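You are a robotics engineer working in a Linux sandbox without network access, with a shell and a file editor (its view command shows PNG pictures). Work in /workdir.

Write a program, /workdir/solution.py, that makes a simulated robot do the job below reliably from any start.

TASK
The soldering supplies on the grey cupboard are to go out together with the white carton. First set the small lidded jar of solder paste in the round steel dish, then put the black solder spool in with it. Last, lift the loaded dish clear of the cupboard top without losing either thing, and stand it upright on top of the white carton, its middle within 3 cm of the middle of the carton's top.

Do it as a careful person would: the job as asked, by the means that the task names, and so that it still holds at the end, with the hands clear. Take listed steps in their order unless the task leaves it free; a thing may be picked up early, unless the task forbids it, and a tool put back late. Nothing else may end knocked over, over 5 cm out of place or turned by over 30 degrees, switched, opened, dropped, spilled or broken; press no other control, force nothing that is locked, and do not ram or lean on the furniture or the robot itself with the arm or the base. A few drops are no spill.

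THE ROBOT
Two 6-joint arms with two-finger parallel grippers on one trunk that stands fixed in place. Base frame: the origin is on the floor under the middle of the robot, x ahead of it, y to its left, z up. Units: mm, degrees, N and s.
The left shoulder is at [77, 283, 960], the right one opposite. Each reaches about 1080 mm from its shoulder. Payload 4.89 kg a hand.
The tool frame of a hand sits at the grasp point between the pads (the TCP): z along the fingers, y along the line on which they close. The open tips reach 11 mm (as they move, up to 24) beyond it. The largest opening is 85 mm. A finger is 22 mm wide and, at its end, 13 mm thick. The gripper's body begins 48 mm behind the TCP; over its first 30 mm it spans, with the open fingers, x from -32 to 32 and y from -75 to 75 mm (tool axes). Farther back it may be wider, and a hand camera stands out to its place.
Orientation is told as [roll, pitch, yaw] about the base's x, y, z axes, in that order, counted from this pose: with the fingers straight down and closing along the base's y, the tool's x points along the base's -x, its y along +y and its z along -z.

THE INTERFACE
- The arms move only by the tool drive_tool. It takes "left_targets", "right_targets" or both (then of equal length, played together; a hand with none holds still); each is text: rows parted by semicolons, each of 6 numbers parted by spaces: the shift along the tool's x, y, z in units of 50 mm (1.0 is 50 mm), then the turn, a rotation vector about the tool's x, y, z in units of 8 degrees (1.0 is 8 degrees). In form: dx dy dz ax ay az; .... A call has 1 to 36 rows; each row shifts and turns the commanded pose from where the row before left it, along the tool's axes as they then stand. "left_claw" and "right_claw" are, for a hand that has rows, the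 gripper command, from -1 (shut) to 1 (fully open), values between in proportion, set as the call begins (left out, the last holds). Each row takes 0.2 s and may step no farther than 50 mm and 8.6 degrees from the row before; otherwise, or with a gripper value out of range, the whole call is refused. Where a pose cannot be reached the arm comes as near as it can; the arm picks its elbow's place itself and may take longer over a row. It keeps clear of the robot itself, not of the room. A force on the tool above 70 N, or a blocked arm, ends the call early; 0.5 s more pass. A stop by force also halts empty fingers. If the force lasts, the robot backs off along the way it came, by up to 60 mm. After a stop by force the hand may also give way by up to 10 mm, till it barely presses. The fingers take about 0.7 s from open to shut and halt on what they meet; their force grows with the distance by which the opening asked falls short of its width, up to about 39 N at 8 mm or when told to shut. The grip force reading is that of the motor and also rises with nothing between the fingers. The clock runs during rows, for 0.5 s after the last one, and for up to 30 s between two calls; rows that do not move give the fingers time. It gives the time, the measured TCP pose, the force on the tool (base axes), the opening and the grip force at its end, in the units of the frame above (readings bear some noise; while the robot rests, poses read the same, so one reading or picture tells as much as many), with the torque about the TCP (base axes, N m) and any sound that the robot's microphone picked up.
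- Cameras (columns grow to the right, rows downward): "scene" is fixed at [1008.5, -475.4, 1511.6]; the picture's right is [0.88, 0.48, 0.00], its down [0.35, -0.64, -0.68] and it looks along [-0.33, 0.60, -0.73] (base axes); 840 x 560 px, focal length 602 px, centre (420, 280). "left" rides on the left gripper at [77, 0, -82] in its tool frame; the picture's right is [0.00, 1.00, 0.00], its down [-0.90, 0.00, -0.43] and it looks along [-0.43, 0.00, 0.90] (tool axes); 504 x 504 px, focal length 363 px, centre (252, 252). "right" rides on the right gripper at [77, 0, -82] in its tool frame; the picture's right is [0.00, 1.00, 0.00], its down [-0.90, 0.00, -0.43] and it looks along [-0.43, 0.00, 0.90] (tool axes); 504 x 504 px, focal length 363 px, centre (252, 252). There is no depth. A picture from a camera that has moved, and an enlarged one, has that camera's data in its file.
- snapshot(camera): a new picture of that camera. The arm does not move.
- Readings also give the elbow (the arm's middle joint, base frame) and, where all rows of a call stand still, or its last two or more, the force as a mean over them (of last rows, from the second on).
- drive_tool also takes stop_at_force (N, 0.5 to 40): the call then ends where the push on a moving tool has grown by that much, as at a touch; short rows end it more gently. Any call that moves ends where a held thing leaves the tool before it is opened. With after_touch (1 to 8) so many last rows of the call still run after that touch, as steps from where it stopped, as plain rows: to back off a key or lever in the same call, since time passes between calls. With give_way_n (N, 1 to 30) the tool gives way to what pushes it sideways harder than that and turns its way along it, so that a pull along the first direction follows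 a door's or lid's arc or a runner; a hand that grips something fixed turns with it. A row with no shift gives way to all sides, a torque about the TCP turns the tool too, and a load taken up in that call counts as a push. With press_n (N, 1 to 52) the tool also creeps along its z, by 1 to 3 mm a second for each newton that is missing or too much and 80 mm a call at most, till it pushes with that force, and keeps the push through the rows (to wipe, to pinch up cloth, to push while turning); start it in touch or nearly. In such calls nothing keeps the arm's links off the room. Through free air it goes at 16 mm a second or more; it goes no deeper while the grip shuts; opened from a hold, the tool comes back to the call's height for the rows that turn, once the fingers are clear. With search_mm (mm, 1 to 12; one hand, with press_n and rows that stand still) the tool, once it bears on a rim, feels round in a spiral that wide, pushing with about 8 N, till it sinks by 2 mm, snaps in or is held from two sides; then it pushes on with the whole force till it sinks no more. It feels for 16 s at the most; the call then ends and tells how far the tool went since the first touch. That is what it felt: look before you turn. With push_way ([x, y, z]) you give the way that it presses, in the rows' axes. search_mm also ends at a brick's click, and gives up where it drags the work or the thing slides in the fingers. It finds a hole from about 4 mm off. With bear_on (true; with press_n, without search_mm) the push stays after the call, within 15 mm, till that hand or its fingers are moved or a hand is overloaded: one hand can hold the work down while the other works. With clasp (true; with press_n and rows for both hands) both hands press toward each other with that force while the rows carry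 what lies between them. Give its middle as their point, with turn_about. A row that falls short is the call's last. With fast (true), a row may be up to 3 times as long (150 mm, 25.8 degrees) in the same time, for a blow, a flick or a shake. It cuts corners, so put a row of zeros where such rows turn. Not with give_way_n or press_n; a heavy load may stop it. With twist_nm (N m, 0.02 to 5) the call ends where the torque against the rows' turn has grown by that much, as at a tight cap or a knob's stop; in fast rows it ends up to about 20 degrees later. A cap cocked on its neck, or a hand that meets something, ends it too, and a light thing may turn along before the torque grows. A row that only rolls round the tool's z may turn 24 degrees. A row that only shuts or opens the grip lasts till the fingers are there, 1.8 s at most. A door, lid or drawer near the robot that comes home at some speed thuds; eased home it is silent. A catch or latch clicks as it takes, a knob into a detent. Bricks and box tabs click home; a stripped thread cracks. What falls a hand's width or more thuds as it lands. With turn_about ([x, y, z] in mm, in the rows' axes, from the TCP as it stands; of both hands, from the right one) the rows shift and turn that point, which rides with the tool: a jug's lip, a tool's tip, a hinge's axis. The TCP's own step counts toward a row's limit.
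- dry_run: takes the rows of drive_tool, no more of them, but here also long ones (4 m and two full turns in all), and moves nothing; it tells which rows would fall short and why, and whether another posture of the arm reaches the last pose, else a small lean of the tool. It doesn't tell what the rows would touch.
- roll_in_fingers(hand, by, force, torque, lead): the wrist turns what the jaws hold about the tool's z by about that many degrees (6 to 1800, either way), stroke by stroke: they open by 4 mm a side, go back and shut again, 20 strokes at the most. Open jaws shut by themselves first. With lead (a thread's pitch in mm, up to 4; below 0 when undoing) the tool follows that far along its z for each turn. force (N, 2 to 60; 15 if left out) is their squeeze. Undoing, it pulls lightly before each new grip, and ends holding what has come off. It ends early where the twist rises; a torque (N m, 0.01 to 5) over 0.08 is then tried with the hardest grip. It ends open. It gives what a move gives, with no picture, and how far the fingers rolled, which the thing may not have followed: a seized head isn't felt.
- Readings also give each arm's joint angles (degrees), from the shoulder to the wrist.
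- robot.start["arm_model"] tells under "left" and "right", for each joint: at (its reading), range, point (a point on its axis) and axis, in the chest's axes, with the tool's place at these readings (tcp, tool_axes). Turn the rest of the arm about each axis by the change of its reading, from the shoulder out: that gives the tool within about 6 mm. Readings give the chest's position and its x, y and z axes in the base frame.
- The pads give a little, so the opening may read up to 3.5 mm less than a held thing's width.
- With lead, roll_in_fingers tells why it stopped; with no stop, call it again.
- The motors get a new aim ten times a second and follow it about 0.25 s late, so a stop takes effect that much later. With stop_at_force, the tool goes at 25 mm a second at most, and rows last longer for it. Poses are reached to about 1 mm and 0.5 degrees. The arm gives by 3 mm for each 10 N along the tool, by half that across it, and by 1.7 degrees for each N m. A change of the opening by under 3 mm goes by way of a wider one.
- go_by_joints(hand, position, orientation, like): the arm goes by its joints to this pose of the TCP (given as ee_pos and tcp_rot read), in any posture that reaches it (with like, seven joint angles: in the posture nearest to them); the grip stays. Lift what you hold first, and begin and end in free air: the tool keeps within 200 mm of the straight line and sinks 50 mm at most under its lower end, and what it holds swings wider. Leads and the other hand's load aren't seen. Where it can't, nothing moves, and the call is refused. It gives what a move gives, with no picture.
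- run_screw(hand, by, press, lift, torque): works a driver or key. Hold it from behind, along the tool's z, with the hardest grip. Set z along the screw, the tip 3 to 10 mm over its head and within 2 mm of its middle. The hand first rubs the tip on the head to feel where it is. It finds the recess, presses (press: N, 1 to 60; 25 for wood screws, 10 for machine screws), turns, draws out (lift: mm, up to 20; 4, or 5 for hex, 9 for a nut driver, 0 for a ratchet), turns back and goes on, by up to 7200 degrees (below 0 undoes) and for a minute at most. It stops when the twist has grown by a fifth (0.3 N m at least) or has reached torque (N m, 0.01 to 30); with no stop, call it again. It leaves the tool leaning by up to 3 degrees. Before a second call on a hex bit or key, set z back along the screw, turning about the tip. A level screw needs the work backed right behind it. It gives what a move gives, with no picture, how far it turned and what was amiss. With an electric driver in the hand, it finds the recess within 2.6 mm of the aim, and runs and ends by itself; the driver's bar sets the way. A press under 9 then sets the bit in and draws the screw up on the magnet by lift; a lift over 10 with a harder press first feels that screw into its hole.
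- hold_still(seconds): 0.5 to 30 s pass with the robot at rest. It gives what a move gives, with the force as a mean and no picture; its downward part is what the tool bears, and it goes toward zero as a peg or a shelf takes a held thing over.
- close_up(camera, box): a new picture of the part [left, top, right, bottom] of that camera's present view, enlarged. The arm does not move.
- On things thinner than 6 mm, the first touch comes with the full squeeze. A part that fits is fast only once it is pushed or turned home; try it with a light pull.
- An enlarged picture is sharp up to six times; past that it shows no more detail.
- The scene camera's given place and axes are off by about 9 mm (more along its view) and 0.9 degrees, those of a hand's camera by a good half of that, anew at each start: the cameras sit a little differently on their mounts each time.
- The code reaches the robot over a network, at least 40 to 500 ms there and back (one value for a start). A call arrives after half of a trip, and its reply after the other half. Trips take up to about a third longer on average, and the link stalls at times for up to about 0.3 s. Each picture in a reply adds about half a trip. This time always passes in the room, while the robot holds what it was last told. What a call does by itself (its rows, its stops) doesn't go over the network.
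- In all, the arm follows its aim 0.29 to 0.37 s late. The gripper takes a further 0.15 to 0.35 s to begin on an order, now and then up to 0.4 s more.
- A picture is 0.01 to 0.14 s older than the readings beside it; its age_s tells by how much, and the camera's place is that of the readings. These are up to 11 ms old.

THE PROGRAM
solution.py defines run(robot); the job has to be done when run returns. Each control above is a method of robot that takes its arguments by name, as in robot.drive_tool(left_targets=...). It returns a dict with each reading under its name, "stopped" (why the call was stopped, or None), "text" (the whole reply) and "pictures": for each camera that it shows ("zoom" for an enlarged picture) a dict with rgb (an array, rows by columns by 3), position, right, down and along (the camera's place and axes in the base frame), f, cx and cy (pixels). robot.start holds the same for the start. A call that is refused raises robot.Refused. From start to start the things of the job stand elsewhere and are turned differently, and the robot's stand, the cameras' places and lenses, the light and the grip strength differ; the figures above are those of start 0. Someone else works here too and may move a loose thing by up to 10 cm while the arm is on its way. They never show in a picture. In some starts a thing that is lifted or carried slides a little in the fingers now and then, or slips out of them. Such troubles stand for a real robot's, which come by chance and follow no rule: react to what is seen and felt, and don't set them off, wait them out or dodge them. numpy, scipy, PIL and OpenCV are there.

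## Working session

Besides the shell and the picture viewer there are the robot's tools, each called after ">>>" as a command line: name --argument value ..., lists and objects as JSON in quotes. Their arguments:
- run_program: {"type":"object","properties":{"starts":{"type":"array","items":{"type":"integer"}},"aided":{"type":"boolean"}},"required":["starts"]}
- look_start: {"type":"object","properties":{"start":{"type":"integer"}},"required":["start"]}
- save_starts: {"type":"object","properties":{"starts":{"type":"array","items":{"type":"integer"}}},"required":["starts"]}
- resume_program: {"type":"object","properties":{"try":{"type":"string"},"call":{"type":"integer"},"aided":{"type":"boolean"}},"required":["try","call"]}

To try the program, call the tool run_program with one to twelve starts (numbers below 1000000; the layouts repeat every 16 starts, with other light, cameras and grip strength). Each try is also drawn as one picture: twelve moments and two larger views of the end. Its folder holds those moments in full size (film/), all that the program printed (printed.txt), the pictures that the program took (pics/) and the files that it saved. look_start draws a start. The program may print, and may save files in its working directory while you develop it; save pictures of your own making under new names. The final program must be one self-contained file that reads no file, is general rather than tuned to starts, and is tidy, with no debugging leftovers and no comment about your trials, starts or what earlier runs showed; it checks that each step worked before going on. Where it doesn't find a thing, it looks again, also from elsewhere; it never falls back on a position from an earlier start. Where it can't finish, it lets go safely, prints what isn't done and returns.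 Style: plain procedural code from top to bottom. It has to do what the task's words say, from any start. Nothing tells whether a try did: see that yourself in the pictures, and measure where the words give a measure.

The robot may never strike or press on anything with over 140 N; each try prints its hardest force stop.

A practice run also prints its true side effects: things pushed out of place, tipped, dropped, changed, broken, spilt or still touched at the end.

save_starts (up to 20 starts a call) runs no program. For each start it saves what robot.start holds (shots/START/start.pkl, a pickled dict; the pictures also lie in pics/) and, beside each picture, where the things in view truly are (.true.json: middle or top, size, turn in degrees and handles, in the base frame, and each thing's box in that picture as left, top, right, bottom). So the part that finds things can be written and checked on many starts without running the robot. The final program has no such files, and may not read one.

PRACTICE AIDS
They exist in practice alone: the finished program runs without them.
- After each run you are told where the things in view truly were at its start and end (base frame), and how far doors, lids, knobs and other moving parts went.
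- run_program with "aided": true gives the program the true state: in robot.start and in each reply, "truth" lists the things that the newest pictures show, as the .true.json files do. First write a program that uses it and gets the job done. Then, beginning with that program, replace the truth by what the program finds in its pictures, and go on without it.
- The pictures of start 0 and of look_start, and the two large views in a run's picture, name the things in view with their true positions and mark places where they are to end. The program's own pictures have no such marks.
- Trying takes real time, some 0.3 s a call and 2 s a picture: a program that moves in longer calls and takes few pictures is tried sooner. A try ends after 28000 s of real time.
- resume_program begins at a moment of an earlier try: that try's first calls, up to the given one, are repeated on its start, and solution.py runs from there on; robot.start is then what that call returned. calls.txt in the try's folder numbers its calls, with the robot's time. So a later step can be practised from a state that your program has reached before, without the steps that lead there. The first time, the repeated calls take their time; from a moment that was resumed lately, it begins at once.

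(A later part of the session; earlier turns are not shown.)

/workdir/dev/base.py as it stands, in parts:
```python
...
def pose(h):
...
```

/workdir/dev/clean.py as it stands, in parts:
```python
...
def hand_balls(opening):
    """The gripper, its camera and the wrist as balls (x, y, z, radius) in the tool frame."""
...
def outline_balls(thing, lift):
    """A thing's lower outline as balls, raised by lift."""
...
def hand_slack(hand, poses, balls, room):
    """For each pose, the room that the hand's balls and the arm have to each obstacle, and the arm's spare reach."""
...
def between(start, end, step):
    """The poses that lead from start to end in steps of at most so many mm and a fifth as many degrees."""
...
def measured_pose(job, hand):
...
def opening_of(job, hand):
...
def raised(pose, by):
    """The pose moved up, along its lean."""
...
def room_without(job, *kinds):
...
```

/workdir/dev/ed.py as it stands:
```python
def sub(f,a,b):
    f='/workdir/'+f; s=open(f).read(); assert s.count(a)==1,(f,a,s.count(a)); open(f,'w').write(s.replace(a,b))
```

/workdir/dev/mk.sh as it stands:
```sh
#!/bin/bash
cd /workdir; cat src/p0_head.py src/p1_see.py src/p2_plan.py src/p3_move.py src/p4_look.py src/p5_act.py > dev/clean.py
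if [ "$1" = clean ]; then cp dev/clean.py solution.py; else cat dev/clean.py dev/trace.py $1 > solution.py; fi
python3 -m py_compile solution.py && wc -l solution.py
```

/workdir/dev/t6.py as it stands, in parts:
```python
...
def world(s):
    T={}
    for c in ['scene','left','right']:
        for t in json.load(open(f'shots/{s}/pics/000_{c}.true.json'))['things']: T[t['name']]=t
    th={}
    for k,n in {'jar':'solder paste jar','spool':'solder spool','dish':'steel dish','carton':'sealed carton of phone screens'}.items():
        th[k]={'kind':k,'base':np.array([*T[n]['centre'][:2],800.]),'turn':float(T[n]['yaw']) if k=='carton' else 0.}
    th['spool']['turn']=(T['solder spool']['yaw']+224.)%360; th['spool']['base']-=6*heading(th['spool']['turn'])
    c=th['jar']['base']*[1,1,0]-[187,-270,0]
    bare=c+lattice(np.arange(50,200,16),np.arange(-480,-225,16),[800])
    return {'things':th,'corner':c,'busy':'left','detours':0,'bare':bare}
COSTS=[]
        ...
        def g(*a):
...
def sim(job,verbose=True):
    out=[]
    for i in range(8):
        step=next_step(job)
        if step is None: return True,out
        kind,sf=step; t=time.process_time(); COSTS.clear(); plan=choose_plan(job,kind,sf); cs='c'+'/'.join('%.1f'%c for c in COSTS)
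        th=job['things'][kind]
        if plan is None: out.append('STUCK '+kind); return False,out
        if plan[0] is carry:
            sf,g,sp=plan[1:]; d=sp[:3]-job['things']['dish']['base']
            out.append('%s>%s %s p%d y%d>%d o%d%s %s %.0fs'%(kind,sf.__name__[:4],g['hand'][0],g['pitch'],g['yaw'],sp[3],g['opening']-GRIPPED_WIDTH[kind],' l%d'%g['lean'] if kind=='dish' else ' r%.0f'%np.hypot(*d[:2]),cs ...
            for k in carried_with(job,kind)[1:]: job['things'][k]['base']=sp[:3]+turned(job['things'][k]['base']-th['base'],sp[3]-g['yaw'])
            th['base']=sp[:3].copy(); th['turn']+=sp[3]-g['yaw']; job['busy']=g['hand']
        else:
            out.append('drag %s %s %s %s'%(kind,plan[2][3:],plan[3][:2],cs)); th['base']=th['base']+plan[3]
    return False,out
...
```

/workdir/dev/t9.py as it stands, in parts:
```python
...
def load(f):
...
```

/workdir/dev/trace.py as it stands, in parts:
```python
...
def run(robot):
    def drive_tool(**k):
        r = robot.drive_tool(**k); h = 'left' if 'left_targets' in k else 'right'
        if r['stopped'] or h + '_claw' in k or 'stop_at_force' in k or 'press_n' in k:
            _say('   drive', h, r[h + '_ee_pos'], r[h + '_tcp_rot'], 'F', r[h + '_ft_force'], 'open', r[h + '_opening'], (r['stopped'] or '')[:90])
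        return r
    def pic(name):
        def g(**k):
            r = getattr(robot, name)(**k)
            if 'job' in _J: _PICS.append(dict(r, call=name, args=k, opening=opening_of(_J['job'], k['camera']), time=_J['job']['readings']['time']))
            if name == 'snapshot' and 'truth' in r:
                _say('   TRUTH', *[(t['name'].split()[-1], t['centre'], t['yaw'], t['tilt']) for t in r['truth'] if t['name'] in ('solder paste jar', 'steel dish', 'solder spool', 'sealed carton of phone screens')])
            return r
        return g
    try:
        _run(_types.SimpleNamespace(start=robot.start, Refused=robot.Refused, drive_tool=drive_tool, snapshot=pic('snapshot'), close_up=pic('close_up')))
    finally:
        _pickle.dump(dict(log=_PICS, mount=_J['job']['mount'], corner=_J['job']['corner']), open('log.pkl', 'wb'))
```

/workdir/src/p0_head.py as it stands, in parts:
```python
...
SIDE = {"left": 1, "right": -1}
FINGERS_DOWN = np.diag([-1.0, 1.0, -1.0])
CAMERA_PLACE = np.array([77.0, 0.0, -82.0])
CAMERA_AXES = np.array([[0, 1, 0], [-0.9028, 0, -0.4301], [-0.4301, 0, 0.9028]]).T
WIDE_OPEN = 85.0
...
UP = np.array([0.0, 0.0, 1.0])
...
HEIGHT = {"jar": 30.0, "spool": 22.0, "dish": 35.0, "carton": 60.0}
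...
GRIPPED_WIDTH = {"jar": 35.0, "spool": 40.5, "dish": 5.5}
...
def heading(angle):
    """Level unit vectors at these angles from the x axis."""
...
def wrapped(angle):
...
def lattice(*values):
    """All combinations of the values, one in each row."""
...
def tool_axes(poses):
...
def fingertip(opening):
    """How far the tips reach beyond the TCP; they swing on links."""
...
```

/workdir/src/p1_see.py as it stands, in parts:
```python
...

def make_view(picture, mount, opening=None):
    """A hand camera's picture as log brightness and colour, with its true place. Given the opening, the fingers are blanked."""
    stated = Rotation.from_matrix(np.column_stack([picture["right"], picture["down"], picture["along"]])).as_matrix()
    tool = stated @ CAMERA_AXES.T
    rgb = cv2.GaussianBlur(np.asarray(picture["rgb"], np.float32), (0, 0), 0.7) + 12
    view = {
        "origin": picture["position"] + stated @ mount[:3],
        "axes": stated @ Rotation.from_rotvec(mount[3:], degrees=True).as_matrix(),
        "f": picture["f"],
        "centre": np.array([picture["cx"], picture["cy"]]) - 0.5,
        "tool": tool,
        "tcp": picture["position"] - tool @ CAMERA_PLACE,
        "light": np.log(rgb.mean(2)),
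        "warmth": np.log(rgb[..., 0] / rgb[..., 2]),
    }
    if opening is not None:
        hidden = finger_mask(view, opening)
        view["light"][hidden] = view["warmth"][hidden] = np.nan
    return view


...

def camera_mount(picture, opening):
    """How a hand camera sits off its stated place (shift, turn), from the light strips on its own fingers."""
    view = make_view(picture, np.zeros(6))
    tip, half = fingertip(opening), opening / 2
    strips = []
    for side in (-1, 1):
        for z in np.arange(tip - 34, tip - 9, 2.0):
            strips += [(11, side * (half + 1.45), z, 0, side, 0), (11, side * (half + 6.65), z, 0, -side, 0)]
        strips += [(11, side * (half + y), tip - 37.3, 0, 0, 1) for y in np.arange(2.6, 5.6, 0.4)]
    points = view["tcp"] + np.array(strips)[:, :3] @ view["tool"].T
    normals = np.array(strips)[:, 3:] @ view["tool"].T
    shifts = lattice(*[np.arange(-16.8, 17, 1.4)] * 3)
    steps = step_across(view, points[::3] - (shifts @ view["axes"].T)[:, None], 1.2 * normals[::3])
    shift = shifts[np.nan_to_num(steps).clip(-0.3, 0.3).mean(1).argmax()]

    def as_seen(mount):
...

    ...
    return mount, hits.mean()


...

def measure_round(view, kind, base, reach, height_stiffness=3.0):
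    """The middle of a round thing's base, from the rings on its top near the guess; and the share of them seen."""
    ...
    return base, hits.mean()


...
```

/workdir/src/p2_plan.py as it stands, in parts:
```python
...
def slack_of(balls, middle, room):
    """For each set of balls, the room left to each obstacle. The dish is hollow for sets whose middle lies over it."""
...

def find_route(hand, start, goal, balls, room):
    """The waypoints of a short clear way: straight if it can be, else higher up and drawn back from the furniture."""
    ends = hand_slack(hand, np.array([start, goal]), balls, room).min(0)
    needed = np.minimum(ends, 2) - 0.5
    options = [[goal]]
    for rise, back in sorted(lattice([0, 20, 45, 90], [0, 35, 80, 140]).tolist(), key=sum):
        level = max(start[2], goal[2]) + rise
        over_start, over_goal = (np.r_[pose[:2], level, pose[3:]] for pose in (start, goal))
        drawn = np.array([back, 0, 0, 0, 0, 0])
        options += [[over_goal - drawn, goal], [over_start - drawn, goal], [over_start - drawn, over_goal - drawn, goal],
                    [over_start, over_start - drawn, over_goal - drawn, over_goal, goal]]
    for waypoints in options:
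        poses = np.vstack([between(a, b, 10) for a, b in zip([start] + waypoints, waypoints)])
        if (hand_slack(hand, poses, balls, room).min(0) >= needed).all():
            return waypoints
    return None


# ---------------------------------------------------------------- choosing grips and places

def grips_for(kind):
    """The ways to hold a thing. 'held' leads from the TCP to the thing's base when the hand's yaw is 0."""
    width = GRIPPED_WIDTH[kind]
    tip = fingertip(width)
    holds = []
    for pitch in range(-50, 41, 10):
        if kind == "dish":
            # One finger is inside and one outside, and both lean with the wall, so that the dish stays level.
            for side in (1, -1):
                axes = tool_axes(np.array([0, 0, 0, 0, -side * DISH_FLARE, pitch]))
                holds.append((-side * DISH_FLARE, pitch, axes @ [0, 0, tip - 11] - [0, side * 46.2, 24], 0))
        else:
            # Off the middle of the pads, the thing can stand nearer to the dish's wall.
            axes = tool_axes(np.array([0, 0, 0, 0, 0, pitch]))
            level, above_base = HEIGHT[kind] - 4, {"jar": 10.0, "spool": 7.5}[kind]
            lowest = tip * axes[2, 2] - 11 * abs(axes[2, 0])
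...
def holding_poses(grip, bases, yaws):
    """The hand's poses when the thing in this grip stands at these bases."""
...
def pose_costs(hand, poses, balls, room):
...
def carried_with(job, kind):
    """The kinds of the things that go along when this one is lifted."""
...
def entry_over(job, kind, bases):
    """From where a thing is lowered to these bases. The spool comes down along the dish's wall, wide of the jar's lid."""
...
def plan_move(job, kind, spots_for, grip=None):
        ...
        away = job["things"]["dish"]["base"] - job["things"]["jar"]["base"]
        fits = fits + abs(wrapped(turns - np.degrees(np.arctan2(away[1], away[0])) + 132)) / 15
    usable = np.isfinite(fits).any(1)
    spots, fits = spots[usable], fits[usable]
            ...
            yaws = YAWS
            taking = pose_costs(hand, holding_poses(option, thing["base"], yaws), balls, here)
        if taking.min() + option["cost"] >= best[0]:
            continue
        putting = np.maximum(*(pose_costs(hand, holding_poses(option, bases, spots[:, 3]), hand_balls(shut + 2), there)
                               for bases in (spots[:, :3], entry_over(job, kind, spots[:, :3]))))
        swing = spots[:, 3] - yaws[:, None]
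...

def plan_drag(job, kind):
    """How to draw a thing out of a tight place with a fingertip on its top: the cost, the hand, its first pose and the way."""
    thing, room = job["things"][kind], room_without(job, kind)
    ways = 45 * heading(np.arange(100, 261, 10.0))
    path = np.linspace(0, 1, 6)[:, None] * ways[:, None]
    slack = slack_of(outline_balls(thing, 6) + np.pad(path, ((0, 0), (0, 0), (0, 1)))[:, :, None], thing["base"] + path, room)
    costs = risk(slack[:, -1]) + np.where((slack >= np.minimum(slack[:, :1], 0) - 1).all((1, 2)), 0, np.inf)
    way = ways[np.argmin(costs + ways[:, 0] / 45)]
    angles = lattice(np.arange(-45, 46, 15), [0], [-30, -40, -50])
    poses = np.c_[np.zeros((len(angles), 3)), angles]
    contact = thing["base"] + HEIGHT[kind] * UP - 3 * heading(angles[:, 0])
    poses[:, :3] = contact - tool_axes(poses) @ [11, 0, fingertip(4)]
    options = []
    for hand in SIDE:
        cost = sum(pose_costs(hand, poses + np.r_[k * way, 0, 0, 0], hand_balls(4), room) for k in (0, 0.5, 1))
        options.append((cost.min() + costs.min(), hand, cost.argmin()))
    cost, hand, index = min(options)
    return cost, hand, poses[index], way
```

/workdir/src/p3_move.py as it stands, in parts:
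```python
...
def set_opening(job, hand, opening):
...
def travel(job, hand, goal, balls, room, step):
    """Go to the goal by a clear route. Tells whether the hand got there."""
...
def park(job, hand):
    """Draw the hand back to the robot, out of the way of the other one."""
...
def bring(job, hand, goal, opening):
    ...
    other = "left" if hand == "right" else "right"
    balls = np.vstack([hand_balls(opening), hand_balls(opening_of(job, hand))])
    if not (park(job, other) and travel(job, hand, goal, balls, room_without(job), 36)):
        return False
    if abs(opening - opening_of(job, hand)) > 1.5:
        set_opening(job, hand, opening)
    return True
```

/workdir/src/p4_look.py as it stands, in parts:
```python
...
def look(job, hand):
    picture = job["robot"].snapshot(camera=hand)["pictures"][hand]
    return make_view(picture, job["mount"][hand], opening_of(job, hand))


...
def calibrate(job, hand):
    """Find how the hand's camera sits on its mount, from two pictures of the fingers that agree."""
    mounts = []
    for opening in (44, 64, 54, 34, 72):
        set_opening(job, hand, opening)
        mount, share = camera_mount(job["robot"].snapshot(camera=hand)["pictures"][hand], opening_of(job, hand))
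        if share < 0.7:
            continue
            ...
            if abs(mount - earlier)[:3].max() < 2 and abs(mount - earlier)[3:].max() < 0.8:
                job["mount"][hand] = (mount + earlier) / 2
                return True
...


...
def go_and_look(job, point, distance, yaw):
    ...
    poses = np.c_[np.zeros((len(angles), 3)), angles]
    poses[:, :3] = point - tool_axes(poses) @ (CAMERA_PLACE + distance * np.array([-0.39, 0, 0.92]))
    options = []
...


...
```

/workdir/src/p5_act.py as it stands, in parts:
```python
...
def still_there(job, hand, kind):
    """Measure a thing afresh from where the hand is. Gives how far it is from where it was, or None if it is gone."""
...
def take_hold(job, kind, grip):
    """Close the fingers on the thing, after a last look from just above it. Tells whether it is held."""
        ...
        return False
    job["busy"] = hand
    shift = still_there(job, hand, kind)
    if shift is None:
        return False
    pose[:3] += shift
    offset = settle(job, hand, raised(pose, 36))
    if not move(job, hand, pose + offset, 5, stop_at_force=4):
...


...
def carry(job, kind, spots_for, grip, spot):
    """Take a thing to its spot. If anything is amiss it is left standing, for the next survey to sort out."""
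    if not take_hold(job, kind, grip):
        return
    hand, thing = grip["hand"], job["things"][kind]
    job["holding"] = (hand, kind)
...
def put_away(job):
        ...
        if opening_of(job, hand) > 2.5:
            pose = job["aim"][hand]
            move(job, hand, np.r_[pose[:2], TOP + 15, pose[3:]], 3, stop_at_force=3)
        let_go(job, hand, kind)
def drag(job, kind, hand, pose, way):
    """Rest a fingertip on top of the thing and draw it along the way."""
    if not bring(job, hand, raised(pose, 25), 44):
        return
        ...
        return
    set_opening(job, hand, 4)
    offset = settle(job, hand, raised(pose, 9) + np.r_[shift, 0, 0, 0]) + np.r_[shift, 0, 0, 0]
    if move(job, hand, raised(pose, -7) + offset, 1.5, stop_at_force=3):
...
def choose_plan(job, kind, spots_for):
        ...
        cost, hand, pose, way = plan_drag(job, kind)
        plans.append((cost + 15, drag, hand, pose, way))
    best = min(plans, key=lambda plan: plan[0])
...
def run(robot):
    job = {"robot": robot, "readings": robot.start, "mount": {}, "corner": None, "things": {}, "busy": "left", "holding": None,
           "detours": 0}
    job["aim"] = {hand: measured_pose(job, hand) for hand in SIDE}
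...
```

```bash
cd /workdir; ls shots | tr '\n' ' '; python3 - <<'E'
import pickle,glob,numpy as np,json
from scipy.spatial.transform import Rotation as R
np.set_printoptions(precision=1,suppress=True,linewidth=200)
CA=np.array([[0, 1, 0], [-0.9028, 0, -0.4301], [-0.4301, 0, 0.9028]]).T
for f in sorted(glob.glob('shots/*/start.pkl'),key=lambda f:int(f.split('/')[1])):
    s=pickle.load(open(f,'rb')); o=[]
    for h in ('left','right'):
        p=s['pictures'][h]; T=R.from_euler('xyz',s[h+'_tcp_rot'],degrees=True).as_matrix()@np.diag([-1.,1,-1])
        A=np.column_stack([p['right'],p['down'],p['along']])
        o+=[T.T@(np.array(p['position'])-s[h+'_ee_pos']), R.from_matrix(CA.T@T.T@A).as_rotvec(degrees=True),p['f']]
    print(f.split('/')[1],*o)
E
cat runs/013_start59/pics/000_right.json; echo; cat runs/013_start59/pics/000_left.json; echo; cat runs/013_start59/pics/002_left.json; echo; cat runs/013_start59/pics/007_right.json
```

```text
0 1 10 11 12 13 14 15 2 3 4 5 6 7 8 9 0 [ 77.   -0.6 -81.6] [-0. -0.  0.] 362.6 [ 76.9  -0.3 -82.4] [-0. -0.  0.] 362.6
1 [ 77.2  -0.1 -81.8] [ 0.  -0.1 -0. ] 362.6 [ 76.7  -0.4 -82.6] [-0. -0.  0.] 362.6
2 [ 77.   -0.3 -81.6] [-0.1 -0.  -0. ] 362.6 [ 76.9  -0.5 -82.5] [-0.1 -0.  -0. ] 362.6
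3 [ 76.7   0.3 -81.8] [-0.   0.1  0. ] 362.6 [ 77.3   0.6 -82.7] [-0.   0.1 -0. ] 362.6
4 [ 77.5  -0.1 -81.9] [-0.1 -0.1  0. ] 362.6 [ 77.2  -0.2 -83.3] [-0.1 -0.1  0. ] 362.6
5 [ 80.6   0.2 -80.3] [0.1 0.  0. ] 362.6 [ 77.5   0.  -83. ] [0.1 0.  0. ] 362.6
6 [ 77.1   0.4 -82. ] [ 0.  -0.   0.1] 362.6 [ 77.2   0.1 -82.4] [-0.   0.   0.1] 362.6
7 [ 76.6  -0.2 -81.9] [ 0.  0. -0.] 362.6 [ 76.7   0.3 -82.4] [-0.  0.  0.] 362.6
8 [ 77.   -0.4 -81.9] [ 0.  -0.   0.1] 362.6 [ 76.6  -0.4 -82.8] [-0.  -0.   0.1] 362.6
9 [ 76.9   0.6 -81.8] [-0.1  0.1  0. ] 362.6 [ 77.2   0.5 -82.7] [-0.1  0.1  0. ] 362.6
10 [ 77.5  -0.2 -81.9] [-0.1 -0.   0. ] 362.6 [ 77.1  -0.2 -83. ] [-0.1 -0.   0. ] 362.6
11 [ 76.6   0.4 -82. ] [-0.1 -0.  -0. ] 362.6 [ 76.8   0.5 -83.1] [-0.1  0.   0. ] 362.6
12 [ 77.2  -0.1 -82.1] [-0.  -0.1  0. ] 362.6 [ 77.3  -0.3 -82.9] [-0.1 -0.2  0. ] 362.6
13 [ 76.6  -0.2 -81.8] [-0.  0.  0.] 362.6 [ 76.4   0.3 -83. ] [-0.   0.1  0.1] 362.6
14 [ 77.   -0.5 -82.1] [-0.   0.1  0. ] 362.6 [ 76.5  -0.4 -83. ] [-0.   0.1  0.1] 362.6
15 [ 78.4  -0.1 -81.2] [ 0.  -0.1  0. ] 362.6 [ 76.6  -0.1 -82.7] [ 0. -0.  0.] 362.6
{"position": [473.7, -116.3, 1193.2], "right": [0.0002, 1.0, -0.0001], "down": [0.9022, -0.0001, 0.4312], "along": [0.4312, -0.0003, -0.9022], "f": 362.6, "cx": 252.0, "cy": 252.0, "age_s": 0.14}
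{"position": [328.6, 246.7, 1170.1], "right": [-0.0002, 1.0, -0.0009], "down": [0.9021, 0.0006, 0.4315], "along": [0.4315, -0.0008, -0.9021], "f": 362.6, "cx": 252.0, "cy": 252.0, "age_s": 0.128}
{"position": [328.7, 246.7, 1170.0], "right": [-0.0003, 1.0, -0.0012], "down": [0.9022, 0.0008, 0.4312], "along": [0.4312, -0.001, -0.9022], "f": 362.6, "cx": 252.0, "cy": 252.0, "age_s": 0.132}
{"position": [473.7, -116.3, 1193.2], "right": [0.0003, 1.0, -0.0001], "down": [0.9022, -0.0002, 0.4312], "along": [0.4312, -0.0003, -0.9022], "f": 362.6, "cx": 252.0, "cy": 252.0, "age_s": 0.11}
```

```bash
cd /workdir; python3 - <<'E'
exec(open('dev/ed.py').read())
sub('src/p1_see.py','''def make_view(picture, mount, opening=None):
    """A hand camera's picture as log brightness and colour, with its true place. Given the opening, the fingers are blanked."""
''','''def make_view(picture, camera, opening=None):
    """A hand camera's picture as log brightness and colour, with its true place. Given the opening, the fingers are blanked.

    The camera has a stated place in the tool frame, and a mount: how far it truly sits off that (shift, turn).
    """
    mount = camera["mount"]
''')
sub('src/p1_see.py','''tool @ CAMERA_PLACE,''','''tool @ camera["place"],''')
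sub('src/p1_see.py','''def camera_mount(picture, opening):
    """How a hand camera sits off its stated place (shift, turn), from the light strips on its own fingers."""
    view = make_view(picture, np.zeros(6))''','''def camera_mount(picture, place, opening):
    """How a hand camera sits off its stated place (shift, turn), from the light strips on its own fingers."""
    view = make_view(picture, {"place": place, "mount": np.zeros(6)})''')
sub('src/p1_see.py','''height_stiffness=3.0''','''height_stiffness=1.0''')
sub('src/p0_head.py','''CAMERA_PLACE = np.array([77.0, 0.0, -82.0])
''','')
s=open('src/p4_look.py').read().replace('job["mount"][hand], ','job["camera"][hand], '); open('src/p4_look.py','w').write(s)
sub('src/p4_look.py','''    mounts = []
    for opening''','''    pose = measured_pose(job, hand)
    place = (job["robot"].start["pictures"][hand]["position"] - pose[:3]) @ tool_axes(pose)
    mounts = []
    for opening''')
sub('src/p4_look.py','''["pictures"][hand], opening_of(job, hand))
        if share''','''["pictures"][hand], place, opening_of(job, hand))
        if share''')
sub('src/p4_look.py','''job["mount"][hand] = (mount + earlier) / 2''','''job["camera"][hand] = {"place": place, "mount": (mount + earlier) / 2}''')
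sub('src/p4_look.py','''    pose = measured_pose(job, hand)
    place =''','''    pose = job["aim"][hand]
    place =''')
sub('src/p4_look.py','''(CAMERA_PLACE + distance * np.array([-0.39, 0, 0.92]))''','''(job["camera"][job["busy"]]["place"] + distance * np.array([-0.39, 0, 0.92]))''')
sub('src/p5_act.py','''"mount": {}''','''"camera": {}''')
sub('dev/trace.py',"""mount=_J['job']['mount']""","""mount=_J['job']['camera']""")
sub('dev/trace.py',"""time=_J['job']['readings']['time']))""","""time=_J['job']['readings']['time'], pose=measured_pose(_J['job'], k['camera'])))""")
E
dev/mk.sh; grep 'identify' runs/013_start56/trace.txt | sed -n 5,9p; grep find_corner runs/013_start56/trace.txt | tail -1
cat > dev/t13.py <<'E'
exec(open('dev/t6.py').read().split("if __name__")[0])
job=world(8); T=job['things']; T['jar']['base']=np.array([826.,104,804]); job['corner']=np.array([734.,470,0])
grip={'held':np.array([5.1,0,-32.1]),'yaw':-30}
outline = outline_balls({"kind": 'spool', "base": grip["held"], "turn": T['spool']["turn"] - grip["yaw"]}, -3)
outline[:, :3] = outline[:, :3] @ tool_axes(np.r_[0, 0, 0, 0, 0,-20.])
balls = np.vstack([hand_balls(40.5), outline])
a=np.array([938.6,129.4,874.1,-30,0,-20]); b=np.array([844.9,233.3,874.1,-140,0,-20])
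print(hand_slack('left',np.vstack([a,between(a,b,50)]),balls,room_without(job,'spool')))
E
python3 dev/t13.py
```

```text
1077 solution.py
 58.3 identify carton -> {carton [814.7 -94.9 800.0] 107.62} 
 58.3 identify dish -> {dish [845.1 100.8 799.9] 0.00} 
 58.3 identify jar -> {jar [821.5 107.9 804.0] 0.00} 
 58.3 identify spool -> {spool [942.0 126.4 800.0] 314.00 True} 
106.2 identify carton -> {carton [814.6 -95.2 800.0] 107.55} 
 18.9 find_corner  -> ([731.0 474.0 0.0] 0.10) 
[[ 36.   96.6 173.3  10.3  56.2   6.7   4.2  80.1 119.6  71.9  76.2  23.2  29.4]
 [ 36.   83.4 171.6   8.6  64.5  15.    1.2  69.6 118.9  64.1  86.5  16.5  32.6]
 [ 36.   66.9 171.3   8.3  72.7  24.   -0.5  61.  118.6  57.   91.1  14.6  34.6]
 [ 36.   51.9 172.6   9.6  77.8  31.   -0.3  54.6 118.6  52.8 101.5  13.7  35.4]
 [ 36.   38.6 175.5  12.5  84.2  37.7   1.9  50.8 118.6  51.4 116.7  12.9  35.3]
 [ 36.   27.2 180.3  17.3  93.5  40.7   6.   49.5 107.7  49.4 122.6  13.6  34.2]
 [ 36.   17.6 187.   24.  105.6  38.9   9.8  50.6  97.   52.3 124.2  15.8  32.3]
 [ 36.    9.8 191.6  28.6 119.9  39.2  13.3  47.1  87.9  51.8 129.3  19.8  29.9]
 [ 36.    4.  193.3  30.3 134.7  43.   14.4  42.1  80.3  52.  137.5  25.3  27.2]
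 [ 36.   -0.1 190.   34.2 141.   50.6  18.2  38.1  74.6  57.5 148.6  32.3  24.3]
 [ 36.   -2.4 186.   32.6 149.   61.7  24.4  35.   70.6  67.4 161.8  40.3  21.6]
 [ 36.   -3.1 183.2  30.  150.7  71.7  32.9  32.1  68.5  78.7 170.   45.   19.4]
 [ 36.   -2.4 181.7  28.7 153.9  78.1  43.7  28.2  68.2  80.3 164.7  49.9  17.7]]
```

```bash
cd /workdir; python3 - <<'E'
exec(open('dev/ed.py').read())
s=open('src/p2_plan.py').read()
a=s.index('def find_route'); b=s.index('# ---------------------------------------------------------------- choosing')
s=s[:a]+'''def find_route(hand, start, goal, balls, room):
    """The waypoints of a short clear way, through places higher up and drawn back if need be; None if there is none."""
    ends = np.array([start, goal])
    at_ends = hand_slack(hand, ends, balls, room)

    def clear(poses):
        # It may be as tight as at an end only near that end.
        apart = np.linalg.norm(poses[:, None, :3] - ends[:, :3], axis=-1)
        needed = np.minimum((at_ends + apart[..., None] / 12).min(1), 4) - 0.5
        return (hand_slack(hand, poses, balls, room) >= needed).all(1)

    if clear(between(start, goal, 10)).all():
        return [goal]
    detours = lattice([0, -40, -130], [0, -90, 90], [0, 30, 100])
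    nodes = np.array([np.r_[place[:3] + detour, angles[3:]] for detour in detours for place in ends for angles in ends])
    nodes = np.vstack([ends, nodes[clear(nodes)]])
    lengths = 40 + np.linalg.norm((nodes[:, None] - nodes) * [1, 1, 1, 2, 2, 2], axis=-1)
    checked = set()
    for _ in range(250):
        onward = dijkstra(lengths, indices=1, return_predecessors=True)[1]
        if onward[0] < 0:
            break
        path = [0]
        while path[-1] != 1:
            path.append(onward[path[-1]])
        for a, b in set(zip(path, path[1:])) - checked:
            checked.add((a, b))
            if not clear(between(nodes[a], nodes[b], 12)).all():
                lengths[a, b] = lengths[b, a] = np.inf
        if np.isfinite(lengths[path[:-1], path[1:]]).all():
            return list(nodes[path[1:]])
    return None


'''+s[b:]
a=s.index('def plan_drag')
s=s[:a]+'''def plan_drag(job, kind):
    """How to draw a thing out of a tight place with a fingertip on its top: the cost, the hand, its first pose and the way."""
    thing, room = job["things"][kind], room_without(job, kind)
    ways = 45 * heading(np.arange(90, 291, 10.0))
    path = np.linspace(0, 1, 6)[:, None] * ways[:, None]
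    slack = slack_of(outline_balls(thing, 6) + np.pad(path, ((0, 0), (0, 0), (0, 1)))[:, :, None], thing["base"] + path, room)
    free = (slack >= np.minimum(slack[:, :1], 0) - 1).all((1, 2)) & (thing["base"][0] + ways[:, 0] > job["corner"][0] + 35)
    to_bare = np.linalg.norm(thing["base"] + ways[:, None] - job["bare"], axis=-1).min(1, initial=60)
    costs = np.where(free, np.exp(-slack[:, -1, 1:] / 40).sum(1) + to_bare / 100, np.inf)
    way = ways[costs.argmin()]
    angles = lattice(np.arange(-45, 91, 15), [0], [-30, -40, -50])
    poses = np.c_[np.zeros((len(angles), 3)), angles]
    contact = thing["base"] + HEIGHT[kind] * UP - 3 * heading(angles[:, 0])
    poses[:, :3] = contact - tool_axes(poses) @ [11, 0, fingertip(4)]
    options = []
    for hand in SIDE:
        cost = sum(pose_costs(hand, poses + np.r_[k * way, 0, 0, 0], hand_balls(4), room) for k in (0, 0.5, 1))
        cost += pose_costs(hand, poses + np.r_[25 * UP, 0, 0, 0], hand_balls(44), room)
        options.append((cost.min() + costs.min() + (hand != job["busy"]), hand, cost.argmin()))
    cost, hand, index = min(options)
    return cost, hand, poses[index], way
'''
open('src/p2_plan.py','w').write(s)
sub('src/p0_head.py','''from scipy.spatial''','''from scipy.sparse.csgraph import dijkstra
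from scipy.spatial''')
sub('src/p2_plan.py','''        fits = fits + abs(wrapped(turns - np.degrees(np.arctan2(away[1], away[0])) + 132)) / 15
''','''        fits = fits + abs(wrapped(turns - np.degrees(np.arctan2(away[1], away[0])) + 150)).clip(50, None) / 12 - 50 / 12
''')
sub('src/p2_plan.py','''balls, here)
''','''balls, here)
            for base, failed in job["tried"]:
                if (hand, option["pitch"]) == (failed["hand"], failed["pitch"]) and np.linalg.norm(base - thing["base"]) < 8:
                    taking += 3 * (abs(yaws - failed["yaw"]) < 35)
''')
sub('src/p5_act.py','''    if not take_hold(job, kind, grip):
        return
    hand, thing''','''    job["tried"].append((job["things"][kind]["base"], grip))
    if not take_hold(job, kind, grip):
        return
    hand, thing''')
sub('src/p5_act.py','''"detours": 0}''','''"detours": 0, "tried": []}''')
sub('src/p5_act.py','''cost + 15, drag''','''cost + 12, drag''')
sub('dev/t6.py',"""'detours':0,""","""'detours':0,'tried':[],""")
sub('dev/t6.py',"""            for k in carried_with""","""            t=time.process_time(); p0=holding_poses(g,th['base'],np.array([g['yaw']]))[0]; h=g['hand']
            r1=find_route(h,np.r_[job['corner'][:2]+[75,-350],1050,0,0,0],raised(p0,42),hand_balls(85),room_without(job))
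            o=outline_balls({'kind':kind,'base':g['held'],'turn':th['turn']-g['yaw']},-3); o[:,:3]=o[:,:3]@tool_axes(np.r_[0,0,0,0,p0[4:]])
            e=entry_over(job,kind,sp[:3]); p0[2]+=e[2]-th['base'][2]
            r2=find_route(h,p0,holding_poses(g,e,sp[3:4])[0],np.vstack([hand_balls(GRIPPED_WIDTH[kind]),o]),room_without(job,*carried_with(job,kind)))
            out[-1]+=' R%s/%s %.0fs'%(r1 and len(r1),r2 and len(r2),time.process_time()-t)
            for k in carried_with""")
E
dev/mk.sh; OMP_NUM_THREADS=1 OPENBLAS_NUM_THREADS=1 python3 dev/t6.py
```

```text
1100 solution.py
0 True jar>dish l p-10 y0>-10 o13 r24 c3.4 2s R1/1 0s | spool>dish l p0 y-20>10 o13 r18 c5.0 3s R1/1 0s | dish>cart l p-10 y10>10 o13 l-8 c3.3 1s R1/1 0s
1 True jar>dish l p-10 y0>-10 o13 r24 c3.4 3s R1/1 0s | spool>dish l p-10 y60>0 o13 r16 c5.6 4s R1/1 0s | dish>cart l p-10 y0>20 o13 l-8 c2.8 1s R1/1 0s
2 True jar>dish l p-10 y0>-10 o13 r24 c3.4 3s R1/1 0s | spool>dish l p0 y-120>-40 o13 r18 c7.2 4s R1/1 0s | dish>cart l p-10 y-30>0 o13 l-8 c2.9 1s R1/1 0s
3 True jar>dish l p-10 y0>-10 o13 r24 c3.4 3s R1/1 0s | drag spool [ 15.   0. -40.] [-42.3 -15.4] cinf/inf/2.0 | spool>dish l p-20 y50>-10 o13 r17 c8.2 1s R1/1 0s | dish>cart l p-10 y0>0 o13 l-8 c1.8 1s R1/1 0s
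4 True jar>dish l p-10 y0>-10 o13 r24 c3.4 3s R1/1 0s | spool>dish l p0 y-120>-30 o13 r16 c7.2 4s R1/1 0s | dish>cart l p0 y-20>30 o13 l-8 c3.5 1s R1/1 0s
5 True jar>dish l p-10 y0>-10 o13 r24 c3.4 3s R1/1 0s | spool>dish l p0 y140>-10 o13 r17 c7.2 3s R1/1 0s | dish>cart l p-10 y0>0 o13 l-8 c1.8 2s R1/1 0s
6 True jar>dish l p-10 y-10>-10 o13 r24 c4.1 2s R1/1 0s | spool>dish l p-20 y0>0 o13 r18 c5.3 4s R1/1 0s | dish>cart l p-10 y0>20 o13 l-8 c2.7 1s R1/1 0s
7 True jar>dish l p-10 y0>-10 o13 r24 c3.4 3s R1/1 0s | spool>dish l p0 y0>0 o13 r18 c4.8 3s R1/1 0s | dish>cart l p-10 y0>20 o13 l-8 c2.7 1s R1/1 0s
8 True jar>dish l p-10 y0>-10 o13 r24 c3.4 3s R1/1 0s | spool>tabl l p-20 y-10>-60 o13 r115 cinf/9.2/2.2 6s R1/1 0s | spool>dish l p0 y50>10 o13 r18 c5.2 2s R1/1 0s | dish>cart l p-10 y10>10 o13 l-8 c3.3 1s R1/1 0s
9 True jar>dish l p-10 y0>-10 o13 r24 c3.6 3s R1/1 0s | spool>tabl l p40 y-90>-70 o13 r153 cinf/8.4/1.1 7s R1/1 0s | spool>dish l p-10 y-10>-30 o13 r16 c5.6 4s R1/1 0s | dish>cart l p-10 y-20>0 o13 l-8 c3.3 2s R1/1 0s
10 True jar>dish l p-10 y0>-10 o13 r24 c3.6 3s R1/1 0s | spool>tabl l p-20 y30>80 o13 r156 cinf/6.3/0.9 6s R1/1 0s | spool>dish l p-10 y-10>-30 o13 r16 c5.9 3s R1/1 0s | dish>cart l p-10 y-30>0 o7 l-8 c3.9 1s R1/1 0s
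11 False jar>dish l p-10 y0>-10 o13 r24 c3.4 7s R1/1 0s | STUCK spool
12 True jar>dish l p-10 y0>-10 o13 r24 c3.5 3s R1/1 0s | spool>dish r p-20 y50>0 o13 r18 c7.2 3s R1/1 0s | dish>cart r p-10 y0>0 o13 l-8 c2.3 2s R1/1 0s
13 True jar>dish l p-20 y-10>-10 o13 r24 c3.9 2s R1/1 0s | drag spool [-15.   0. -40.] [-39.   22.5] cinf/inf/2.2 | spool>tabl l p-20 y-60>70 o13 r155 cinf/9.4/1.2 7s R1/1 0s | spool>dish l p-20 y-20>-30 o13 r18 c6.9 3s R1/1 0s | dish>cart l p-20 y-30>0 o7 l-8 c5.3 1s R1/1 0s
14 True jar>dish l p-10 y0>-10 o13 r24 c3.4 3s R1/1 0s | spool>tabl l p-30 y30>0 o13 r115 cinf/7.6/2.2 6s R1/1 0s | spool>dish l p-10 y-30>10 o13 r18 c5.1 3s R1/1 0s | dish>cart l p-10 y10>10 o13 l-8 c3.5 1s R1/1 0s
15 True jar>dish l p-10 y0>-10 o13 r24 c3.4 4s R1/1 0s | spool>dish l p0 y-70>10 o13 r18 c5.5 4s R1/1 0s | dish>cart l p-10 y10>10 o13 l-8 c3.3 2s R1/1 0s
```

```bash
cd /workdir; python3 - <<'E'
exec(open('dev/ed.py').read())
sub('src/p2_plan.py','''        cost += pose_costs(hand, poses + np.r_[25 * UP, 0, 0, 0], hand_balls(44), room)
''','')
sub('src/p3_move.py','''    balls = np.vstack([hand_balls(opening), hand_balls(opening_of(job, hand))])
    if not (park(job, other) and travel(job, hand, goal, balls, room_without(job), 36)):
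        return False
    if abs(opening - opening_of(job, hand)) > 1.5:
''','''    if opening < opening_of(job, hand) - 1.5:
        set_opening(job, hand, opening)
    if not (park(job, other) and travel(job, hand, goal, hand_balls(opening_of(job, hand)), room_without(job), 36)):
        return False
    if opening > opening_of(job, hand) + 1.5:
''')
sub('src/p5_act.py','''raised(pose, 25), 44)''','''raised(pose, 25), 4)''')
sub('src/p5_act.py','''    set_opening(job, hand, 4)
    offset''','''    offset''')
sub('src/p5_act.py','''        return
    shift = still_there(job, hand, kind)
    if shift is None:
        return
''','''        return
    job["busy"] = hand
    shift = still_there(job, hand, kind)
    if shift is None:
        return
''')
E
dev/mk.sh; OMP_NUM_THREADS=1 OPENBLAS_NUM_THREADS=1 python3 dev/t6.py 11 3
cat > dev/sm.py <<'E'
"""One line per action of a run."""
import sys,re
for run in sys.argv[1:]:
    print('==',run); last=None; out=[]
    L=open(f'/workdir/runs/{run}/trace.txt').read().split('\n')
    looks=0
    for l in L:
        t=l[:6].strip(); b=l[6:].strip()
        if b.startswith('go_and_look'): looks+=1
        elif b.startswith('survey'): out.append(f'[{looks}v{b.split("->")[1].split(") ")[0].strip()[1:]}]'); looks=0
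        elif b.startswith('take_hold'): out.append(b.split()[1]+('+' if 'True' in b else '-FAIL@'+t))
        elif b.startswith('set_down'):
            m=re.search(r'\{(\w)\w+ \S+ (\S+) \[.*\] \S+ \S+ (\S+)\} \[(\S+) (\S+) (\S+)\]',b); out.append(('down' if 'True' in b else 'DOWNFAIL@'+t)+'(%s p%s y%.0f z%.0f)'%(m[1],m[2],float(m[3]),float(m[6])))
        elif b.startswith('drag'): out.append('drag')
        elif b.startswith('put_away'): out.append('PUTAWAY@'+t)
        elif b.startswith('target_moved') and 'False' not in b: out.append(b.replace(' ','')+'@'+t)
        elif b.startswith('route') and 'None' in b: out.append('NOROUTE@'+t)
        elif 'stopped' in b and 'as much as was as' not in b: out.append('STOP@'+t+':'+b.split('hand):')[1][:28])
    print(' '.join(out))
E
```

```text
1100 solution.py
11 True jar>dish l p-10 y0>-10 o13 r24 c3.4 6s R1/1 0s | drag spool [  0.   0. -40.] [-42.3 -15.4] cinf/inf/2.5 | spool>dish l p-10 y-20>-30 o13 r18 c6.5 4s R1/1 0s | dish>cart l p0 y-30>-30 o7 l-8 c4.0 2s R1/1 0s
3 True jar>dish l p-10 y0>-10 o13 r24 c3.4 3s R1/1 0s | drag spool [ 15.   0. -40.] [-42.3 -15.4] cinf/inf/1.7 | spool>dish l p-20 y50>-10 o13 r17 c8.2 2s R1/1 0s | dish>cart l p-10 y0>0 o13 l-8 c1.8 1s R1/1 0s
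```

>>> run_program --starts '[56,57,59,64,65,70]' --aided true

```text
start 56: the program ran to its end; ended at 241 s after 150 calls; force stops 0; side effects: none; picture: runs/015_start56/film.png
truly, at the start (base frame, mm): solder paste jar middle [920.0, 200.0, 814.0], turned -90.0 degrees; steel dish middle [850.0, 100.0, 818.0], turned -90.0 degrees; solder spool middle [946.0, 121.0, 815.0], turned 91.0 degrees; sealed carton of phone screens middle [815.0, -94.0, 830.0], turned -72.0 degrees
truly, at the end (base frame, mm): solder paste jar middle [793.0, -86.0, 878.0], turned -115.0 degrees; steel dish middle [817.0, -93.0, 878.0], turned -95.0 degrees; solder spool middle [829.0, -98.0, 878.0], turned -6.0 degrees; sealed carton of phone screens middle [815.0, -94.0, 830.0], turned -72.0 degrees
truly, parts that move: buzzers drawer slides from 0 (shut) to 113 (open) mm: 0 at the start, 0 to 0 on the way, 0 at the end; shields drawer slides from 0 (shut) to 113 (open) mm: -0 at the start, -0 to -0 on the way, -0 at the end; speakers drawer slides from 0 (shut) to 113 (open) mm: -0 at the start, -0 to -0 on the way, -0 at the end; flex strips drawer slides from 0 (shut) to 113 (open) mm: 0 at the start, 0 to 0 on the way, 0 at the end; sockets drawer slides from 0 (shut) to 113 (open) mm: -0 at the start, -0 to -0 on the way, -0 at the end; antennas drawer slides from 0 (shut) to 113 (open) mm: -0 at the start, -0 to -0 on the way, -0 at the end; picks drawer slides from 0 (shut) to 113 (open) mm: 0 at the start, 0 to 0 on the way, 0 at the end; sim trays drawer slides from 0 (shut) to 113 (open) mm: 0 at the start, 0 to 0 on the way, 0 at the end
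The jar and the spool are in the dish, and the dish stands on the middle of the carton.

start 57: the program ran to its end; ended at 360 s after 225 calls; force stops 0; side effects: none; picture: runs/015_start57/film.png
truly, at the start (base frame, mm): solder paste jar middle [920.0, 150.0, 814.0], turned -90.0 degrees; steel dish middle [836.0, 36.0, 818.0], turned 10.0 degrees; solder spool middle [773.0, 382.0, 815.0], turned -93.0 degrees; sealed carton of phone screens middle [830.0, -140.0, 830.0], turned -90.0 degrees; new battery middle [850.0, 350.0, 802.0], turned -84.0 degrees; flat battery middle [850.0, 260.0, 802.0], turned -94.0 degrees
truly, at the end (base frame, mm): solder paste jar middle [810.0, -146.0, 878.0], turned -66.0 degrees; steel dish middle [831.0, -139.0, 878.0], turned 61.0 degrees; solder spool middle [844.0, -141.0, 879.0], turned -71.0 degrees; sealed carton of phone screens middle [830.0, -140.0, 830.0], turned -90.0 degrees
truly, parts that move: buzzers drawer slides from 0 (shut) to 113 (open) mm: 0 at the start, 0 to 0 on the way, 0 at the end; shields drawer slides from 0 (shut) to 113 (open) mm: -0 at the start, -0 to -0 on the way, -0 at the end; speakers drawer slides from 0 (shut) to 113 (open) mm: -0 at the start, -0 to -0 on the way, -0 at the end; flex strips drawer slides from 0 (shut) to 113 (open) mm: 0 at the start, 0 to 0 on the way, 0 at the end; sockets drawer slides from 0 (shut) to 113 (open) mm: -0 at the start, -0 to -0 on the way, -0 at the end; antennas drawer slides from 0 (shut) to 113 (open) mm: -0 at the start, -0 to -0 on the way, -0 at the end; picks drawer slides from 0 (shut) to 113 (open) mm: 0 at the start, 0 to 0 on the way, 0 at the end; sim trays drawer slides from 0 (shut) to 113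 (open) mm: 0 at the start, 0 to 0 on the way, 0 at the end
The jar and the spool are in the dish, and the dish stands on the middle of the carton.

start 59: the program ran to its end; ended at 191 s after 129 calls; force stops 0; side effects: none; picture: runs/015_start59/film.png
truly, at the start (base frame, mm): solder paste jar middle [620.0, 150.0, 814.0], turned -90.0 degrees; steel dish middle [512.0, 41.0, 818.0], turned 91.0 degrees; solder spool middle [673.0, 209.0, 815.0], turned -90.0 degrees; sealed carton of phone screens middle [500.0, -150.0, 830.0], turned 91.0 degrees; buzzers drawer middle [769.0, 77.0, 1026.0], slid to 0.0 (shut 0.0, open 113.0); flat battery middle [550.0, 260.0, 802.0], turned -94.0 degrees; shields drawer middle [769.0, 77.0, 974.0], slid to -0.0 (shut 0.0, open 113.0); new battery middle [550.0, 350.0, 802.0], turned -84.0 degrees; battery charger middle [690.0, -60.0, 813.0], turned -90.0 degrees; battery charger plug middle [843.0, -120.0, 930.0], turned -90.0 degrees; earphone socket middle [765.0, 62.0, 915.0], turned 22.0 degrees; phone speaker middle [738.0, 165.0, 1019.0], turned -80.0 degrees; sockets drawer middle [769.0, 77.0, 922.0], slid to -0.0 (shut 0.0, open 113.0); lid middle [620.0, 150.0, 825.0], turned -90.0 degrees; charging port board middle [738.0, 255.0, 966.0], turned -90.0 degrees; blue keypad phone middle [530.0, -310.0, 806.0], turned -90.0 degrees
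truly, at the end (base frame, mm): solder paste jar middle [477.0, -145.0, 878.0], turned -99.0 degrees; steel dish middle [500.0, -150.0, 878.0], turned 92.0 degrees; solder spool middle [511.0, -151.0, 879.0], turned -98.0 degrees; sealed carton of phone screens middle [500.0, -150.0, 830.0], turned 91.0 degrees; lid middle [477.0, -145.0, 889.0], turned -99.0 degrees; blue keypad phone middle [530.0, -310.0, 806.0], turned -90.0 degrees; flat battery middle [550.0, 260.0, 802.0], turned -94.0 degrees; new battery middle [550.0, 350.0, 802.0], turned -84.0 degrees; phone speaker middle [738.0, 165.0, 1019.0], turned -80.0 degrees; charging port board middle [738.0, 255.0, 966.0], turned -90.0 degrees; sim trays drawer middle [769.0, 255.0, 1026.0], slid to 0.0 (shut 0.0, open 113.0); speakers drawer middle [769.0, 166.0, 1026.0], slid to -0.0 (shut 0.0, open 113.0); ports drawer middle [769.0, 255.0, 974.0], slid to 0.0 (shut 0.0, open 113.0); screws drawer middle [769.0, 344.0, 1026.0], slid to 0.0 (shut 0.0, open 113.0); wiping cloth middle [694.0, -272.0, 803.0]
truly, parts that move: buzzers drawer slides from 0 (shut) to 113 (open) mm: 0 at the start, 0 to 0 on the way, 0 at the end; shields drawer slides from 0 (shut) to 113 (open) mm: -0 at the start, -0 to -0 on the way, -0 at the end; sockets drawer slides from 0 (shut) to 113 (open) mm: -0 at the start, -0 to -0 on the way, -0 at the end; speakers drawer slides from 0 (shut) to 113 (open) mm: -0 at the start, -0 to -0 on the way, -0 at the end; sim trays drawer slides from 0 (shut) to 113 (open) mm: 0 at the start, 0 to 0 on the way, 0 at the end; ports drawer slides from 0 (shut) to 113 (open) mm: 0 at the start, 0 to 0 on the way, 0 at the end; screws drawer slides from 0 (shut) to 113 (open) mm: 0 at the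 start, 0 to 0 on the way, 0 at the end; flex strips drawer slides from 0 (shut) to 113 (open) mm: 0 at the start, 0 to 0 on the way, 0 at the end
The jar and the spool are in the dish, and the dish stands on the middle of the carton.

start 64: the program ran to its end; ended at 141 s after 94 calls; force stops 0; side effects: none; picture: runs/015_start64/film.png
truly, at the start (base frame, mm): solder paste jar middle [920.0, 150.0, 814.0], turned -90.0 degrees; steel dish middle [834.0, 44.0, 818.0], turned 55.0 degrees; solder spool middle [844.0, 171.0, 815.0], turned -29.0 degrees; sealed carton of phone screens middle [830.0, -140.0, 830.0], turned -90.0 degrees; flat battery middle [850.0, 260.0, 802.0], turned -94.0 degrees; new battery middle [850.0, 350.0, 802.0], turned -84.0 degrees
truly, at the end (base frame, mm): solder paste jar middle [808.0, -134.0, 878.0], turned -89.0 degrees; steel dish middle [832.0, -138.0, 878.0], turned 56.0 degrees; solder spool middle [844.0, -140.0, 879.0], turned 2.0 degrees; sealed carton of phone screens middle [830.0, -140.0, 830.0], turned -90.0 degrees
truly, parts that move: buzzers drawer slides from 0 (shut) to 113 (open) mm: 0 at the start, 0 to 0 on the way, 0 at the end; shields drawer slides from 0 (shut) to 113 (open) mm: -0 at the start, -0 to -0 on the way, -0 at the end; speakers drawer slides from 0 (shut) to 113 (open) mm: -0 at the start, -0 to -0 on the way, -0 at the end; flex strips drawer slides from 0 (shut) to 113 (open) mm: 0 at the start, 0 to 0 on the way, 0 at the end; sockets drawer slides from 0 (shut) to 113 (open) mm: -0 at the start, -0 to -0 on the way, -0 at the end; antennas drawer slides from 0 (shut) to 113 (open) mm: -0 at the start, -0 to -0 on the way, -0 at the end; picks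 drawer slides from 0 (shut) to 113 (open) mm: 0 at the start, 0 to 0 on the way, 0 at the end; sim trays drawer slides from 0 (shut) to 113 (open) mm: 0 at the start, 0 to 0 on the way, 0 at the end
The jar and the spool are in the dish, and the dish stands on the middle of the carton.

start 65: the program ran to its end; ended at 206 s after 123 calls; force stops 0; side effects: none; picture: runs/015_start65/film.png
truly, at the start (base frame, mm): solder paste jar middle [920.0, 100.0, 814.0], turned -90.0 degrees; steel dish middle [850.0, 0.0, 818.0], turned -90.0 degrees; solder spool middle [796.0, 101.0, 815.0], turned 60.0 degrees; sealed carton of phone screens middle [830.0, -190.0, 830.0], turned -90.0 degrees; flat battery middle [850.0, 210.0, 802.0], turned -94.0 degrees; new battery middle [850.0, 300.0, 802.0], turned -84.0 degrees; blue keypad phone middle [830.0, -360.0, 806.0], turned -90.0 degrees
truly, at the end (base frame, mm): solder paste jar middle [805.0, -190.0, 878.0], turned -80.0 degrees; steel dish middle [830.0, -190.0, 878.0], turned -82.0 degrees; solder spool middle [843.0, -189.0, 879.0], turned 12.0 degrees; sealed carton of phone screens middle [830.0, -190.0, 830.0], turned -90.0 degrees
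truly, parts that move: buzzers drawer slides from 0 (shut) to 113 (open) mm: 0 at the start, 0 to 0 on the way, 0 at the end; shields drawer slides from 0 (shut) to 113 (open) mm: -0 at the start, -0 to -0 on the way, -0 at the end; speakers drawer slides from 0 (shut) to 113 (open) mm: -0 at the start, -0 to -0 on the way, -0 at the end; flex strips drawer slides from 0 (shut) to 113 (open) mm: 0 at the start, 0 to 0 on the way, 0 at the end; sockets drawer slides from 0 (shut) to 113 (open) mm: -0 at the start, -0 to -0 on the way, -0 at the end; antennas drawer slides from 0 (shut) to 113 (open) mm: -0 at the start, -0 to -0 on the way, -0 at the end; picks drawer slides from 0 (shut) to 113 (open) mm: 0 at the start, 0 to 0 on the way, 0 at the end; lenses drawer slides from 0 (shut) to 113 (open) mm: -0 at the start, -0 to -0 on the way, -0 at the end
The jar and the spool are in the dish, and the dish stands on the middle of the carton.

start 70: the program ran to its end; ended at 162 s after 104 calls; force stops 0; side effects: none; picture: runs/015_start70/film.png
truly, at the start (base frame, mm): solder paste jar middle [920.0, 100.0, 814.0], turned -90.0 degrees; steel dish middle [911.0, 9.0, 818.0], turned 81.0 degrees; solder spool middle [795.0, 40.0, 815.0], turned -5.0 degrees; sealed carton of phone screens middle [830.0, -190.0, 830.0], turned -90.0 degrees; blue keypad phone middle [830.0, -360.0, 806.0], turned -90.0 degrees; wiping cloth middle [994.0, -323.0, 803.0]; new battery middle [850.0, 300.0, 802.0], turned -84.0 degrees; flat battery middle [850.0, 210.0, 802.0], turned -94.0 degrees
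truly, at the end (base frame, mm): solder paste jar middle [806.0, -194.0, 878.0], turned -68.0 degrees; steel dish middle [831.0, -189.0, 878.0], turned 102.0 degrees; solder spool middle [844.0, -189.0, 879.0], turned 15.0 degrees; sealed carton of phone screens middle [830.0, -190.0, 830.0], turned -90.0 degrees
truly, parts that move: buzzers drawer slides from 0 (shut) to 113 (open) mm: 0 at the start, 0 to 0 on the way, 0 at the end; shields drawer slides from 0 (shut) to 113 (open) mm: -0 at the start, -0 to -0 on the way, -0 at the end; speakers drawer slides from 0 (shut) to 113 (open) mm: -0 at the start, -0 to -0 on the way, -0 at the end; flex strips drawer slides from 0 (shut) to 113 (open) mm: 0 at the start, 0 to 0 on the way, 0 at the end; sockets drawer slides from 0 (shut) to 113 (open) mm: -0 at the start, -0 to -0 on the way, -0 at the end; antennas drawer slides from 0 (shut) to 113 (open) mm: -0 at the start, -0 to -0 on the way, -0 at the end; picks drawer slides from 0 (shut) to 113 (open) mm: 0 at the start, 0 to 0 on the way, 0 at the end; lenses drawer slides from 0 (shut) to 113 (open) mm: -0 at the start, -0 to -0 on the way, -0 at the end
The jar and the spool are in the dish, and the dish stands on the middle of the carton.
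```

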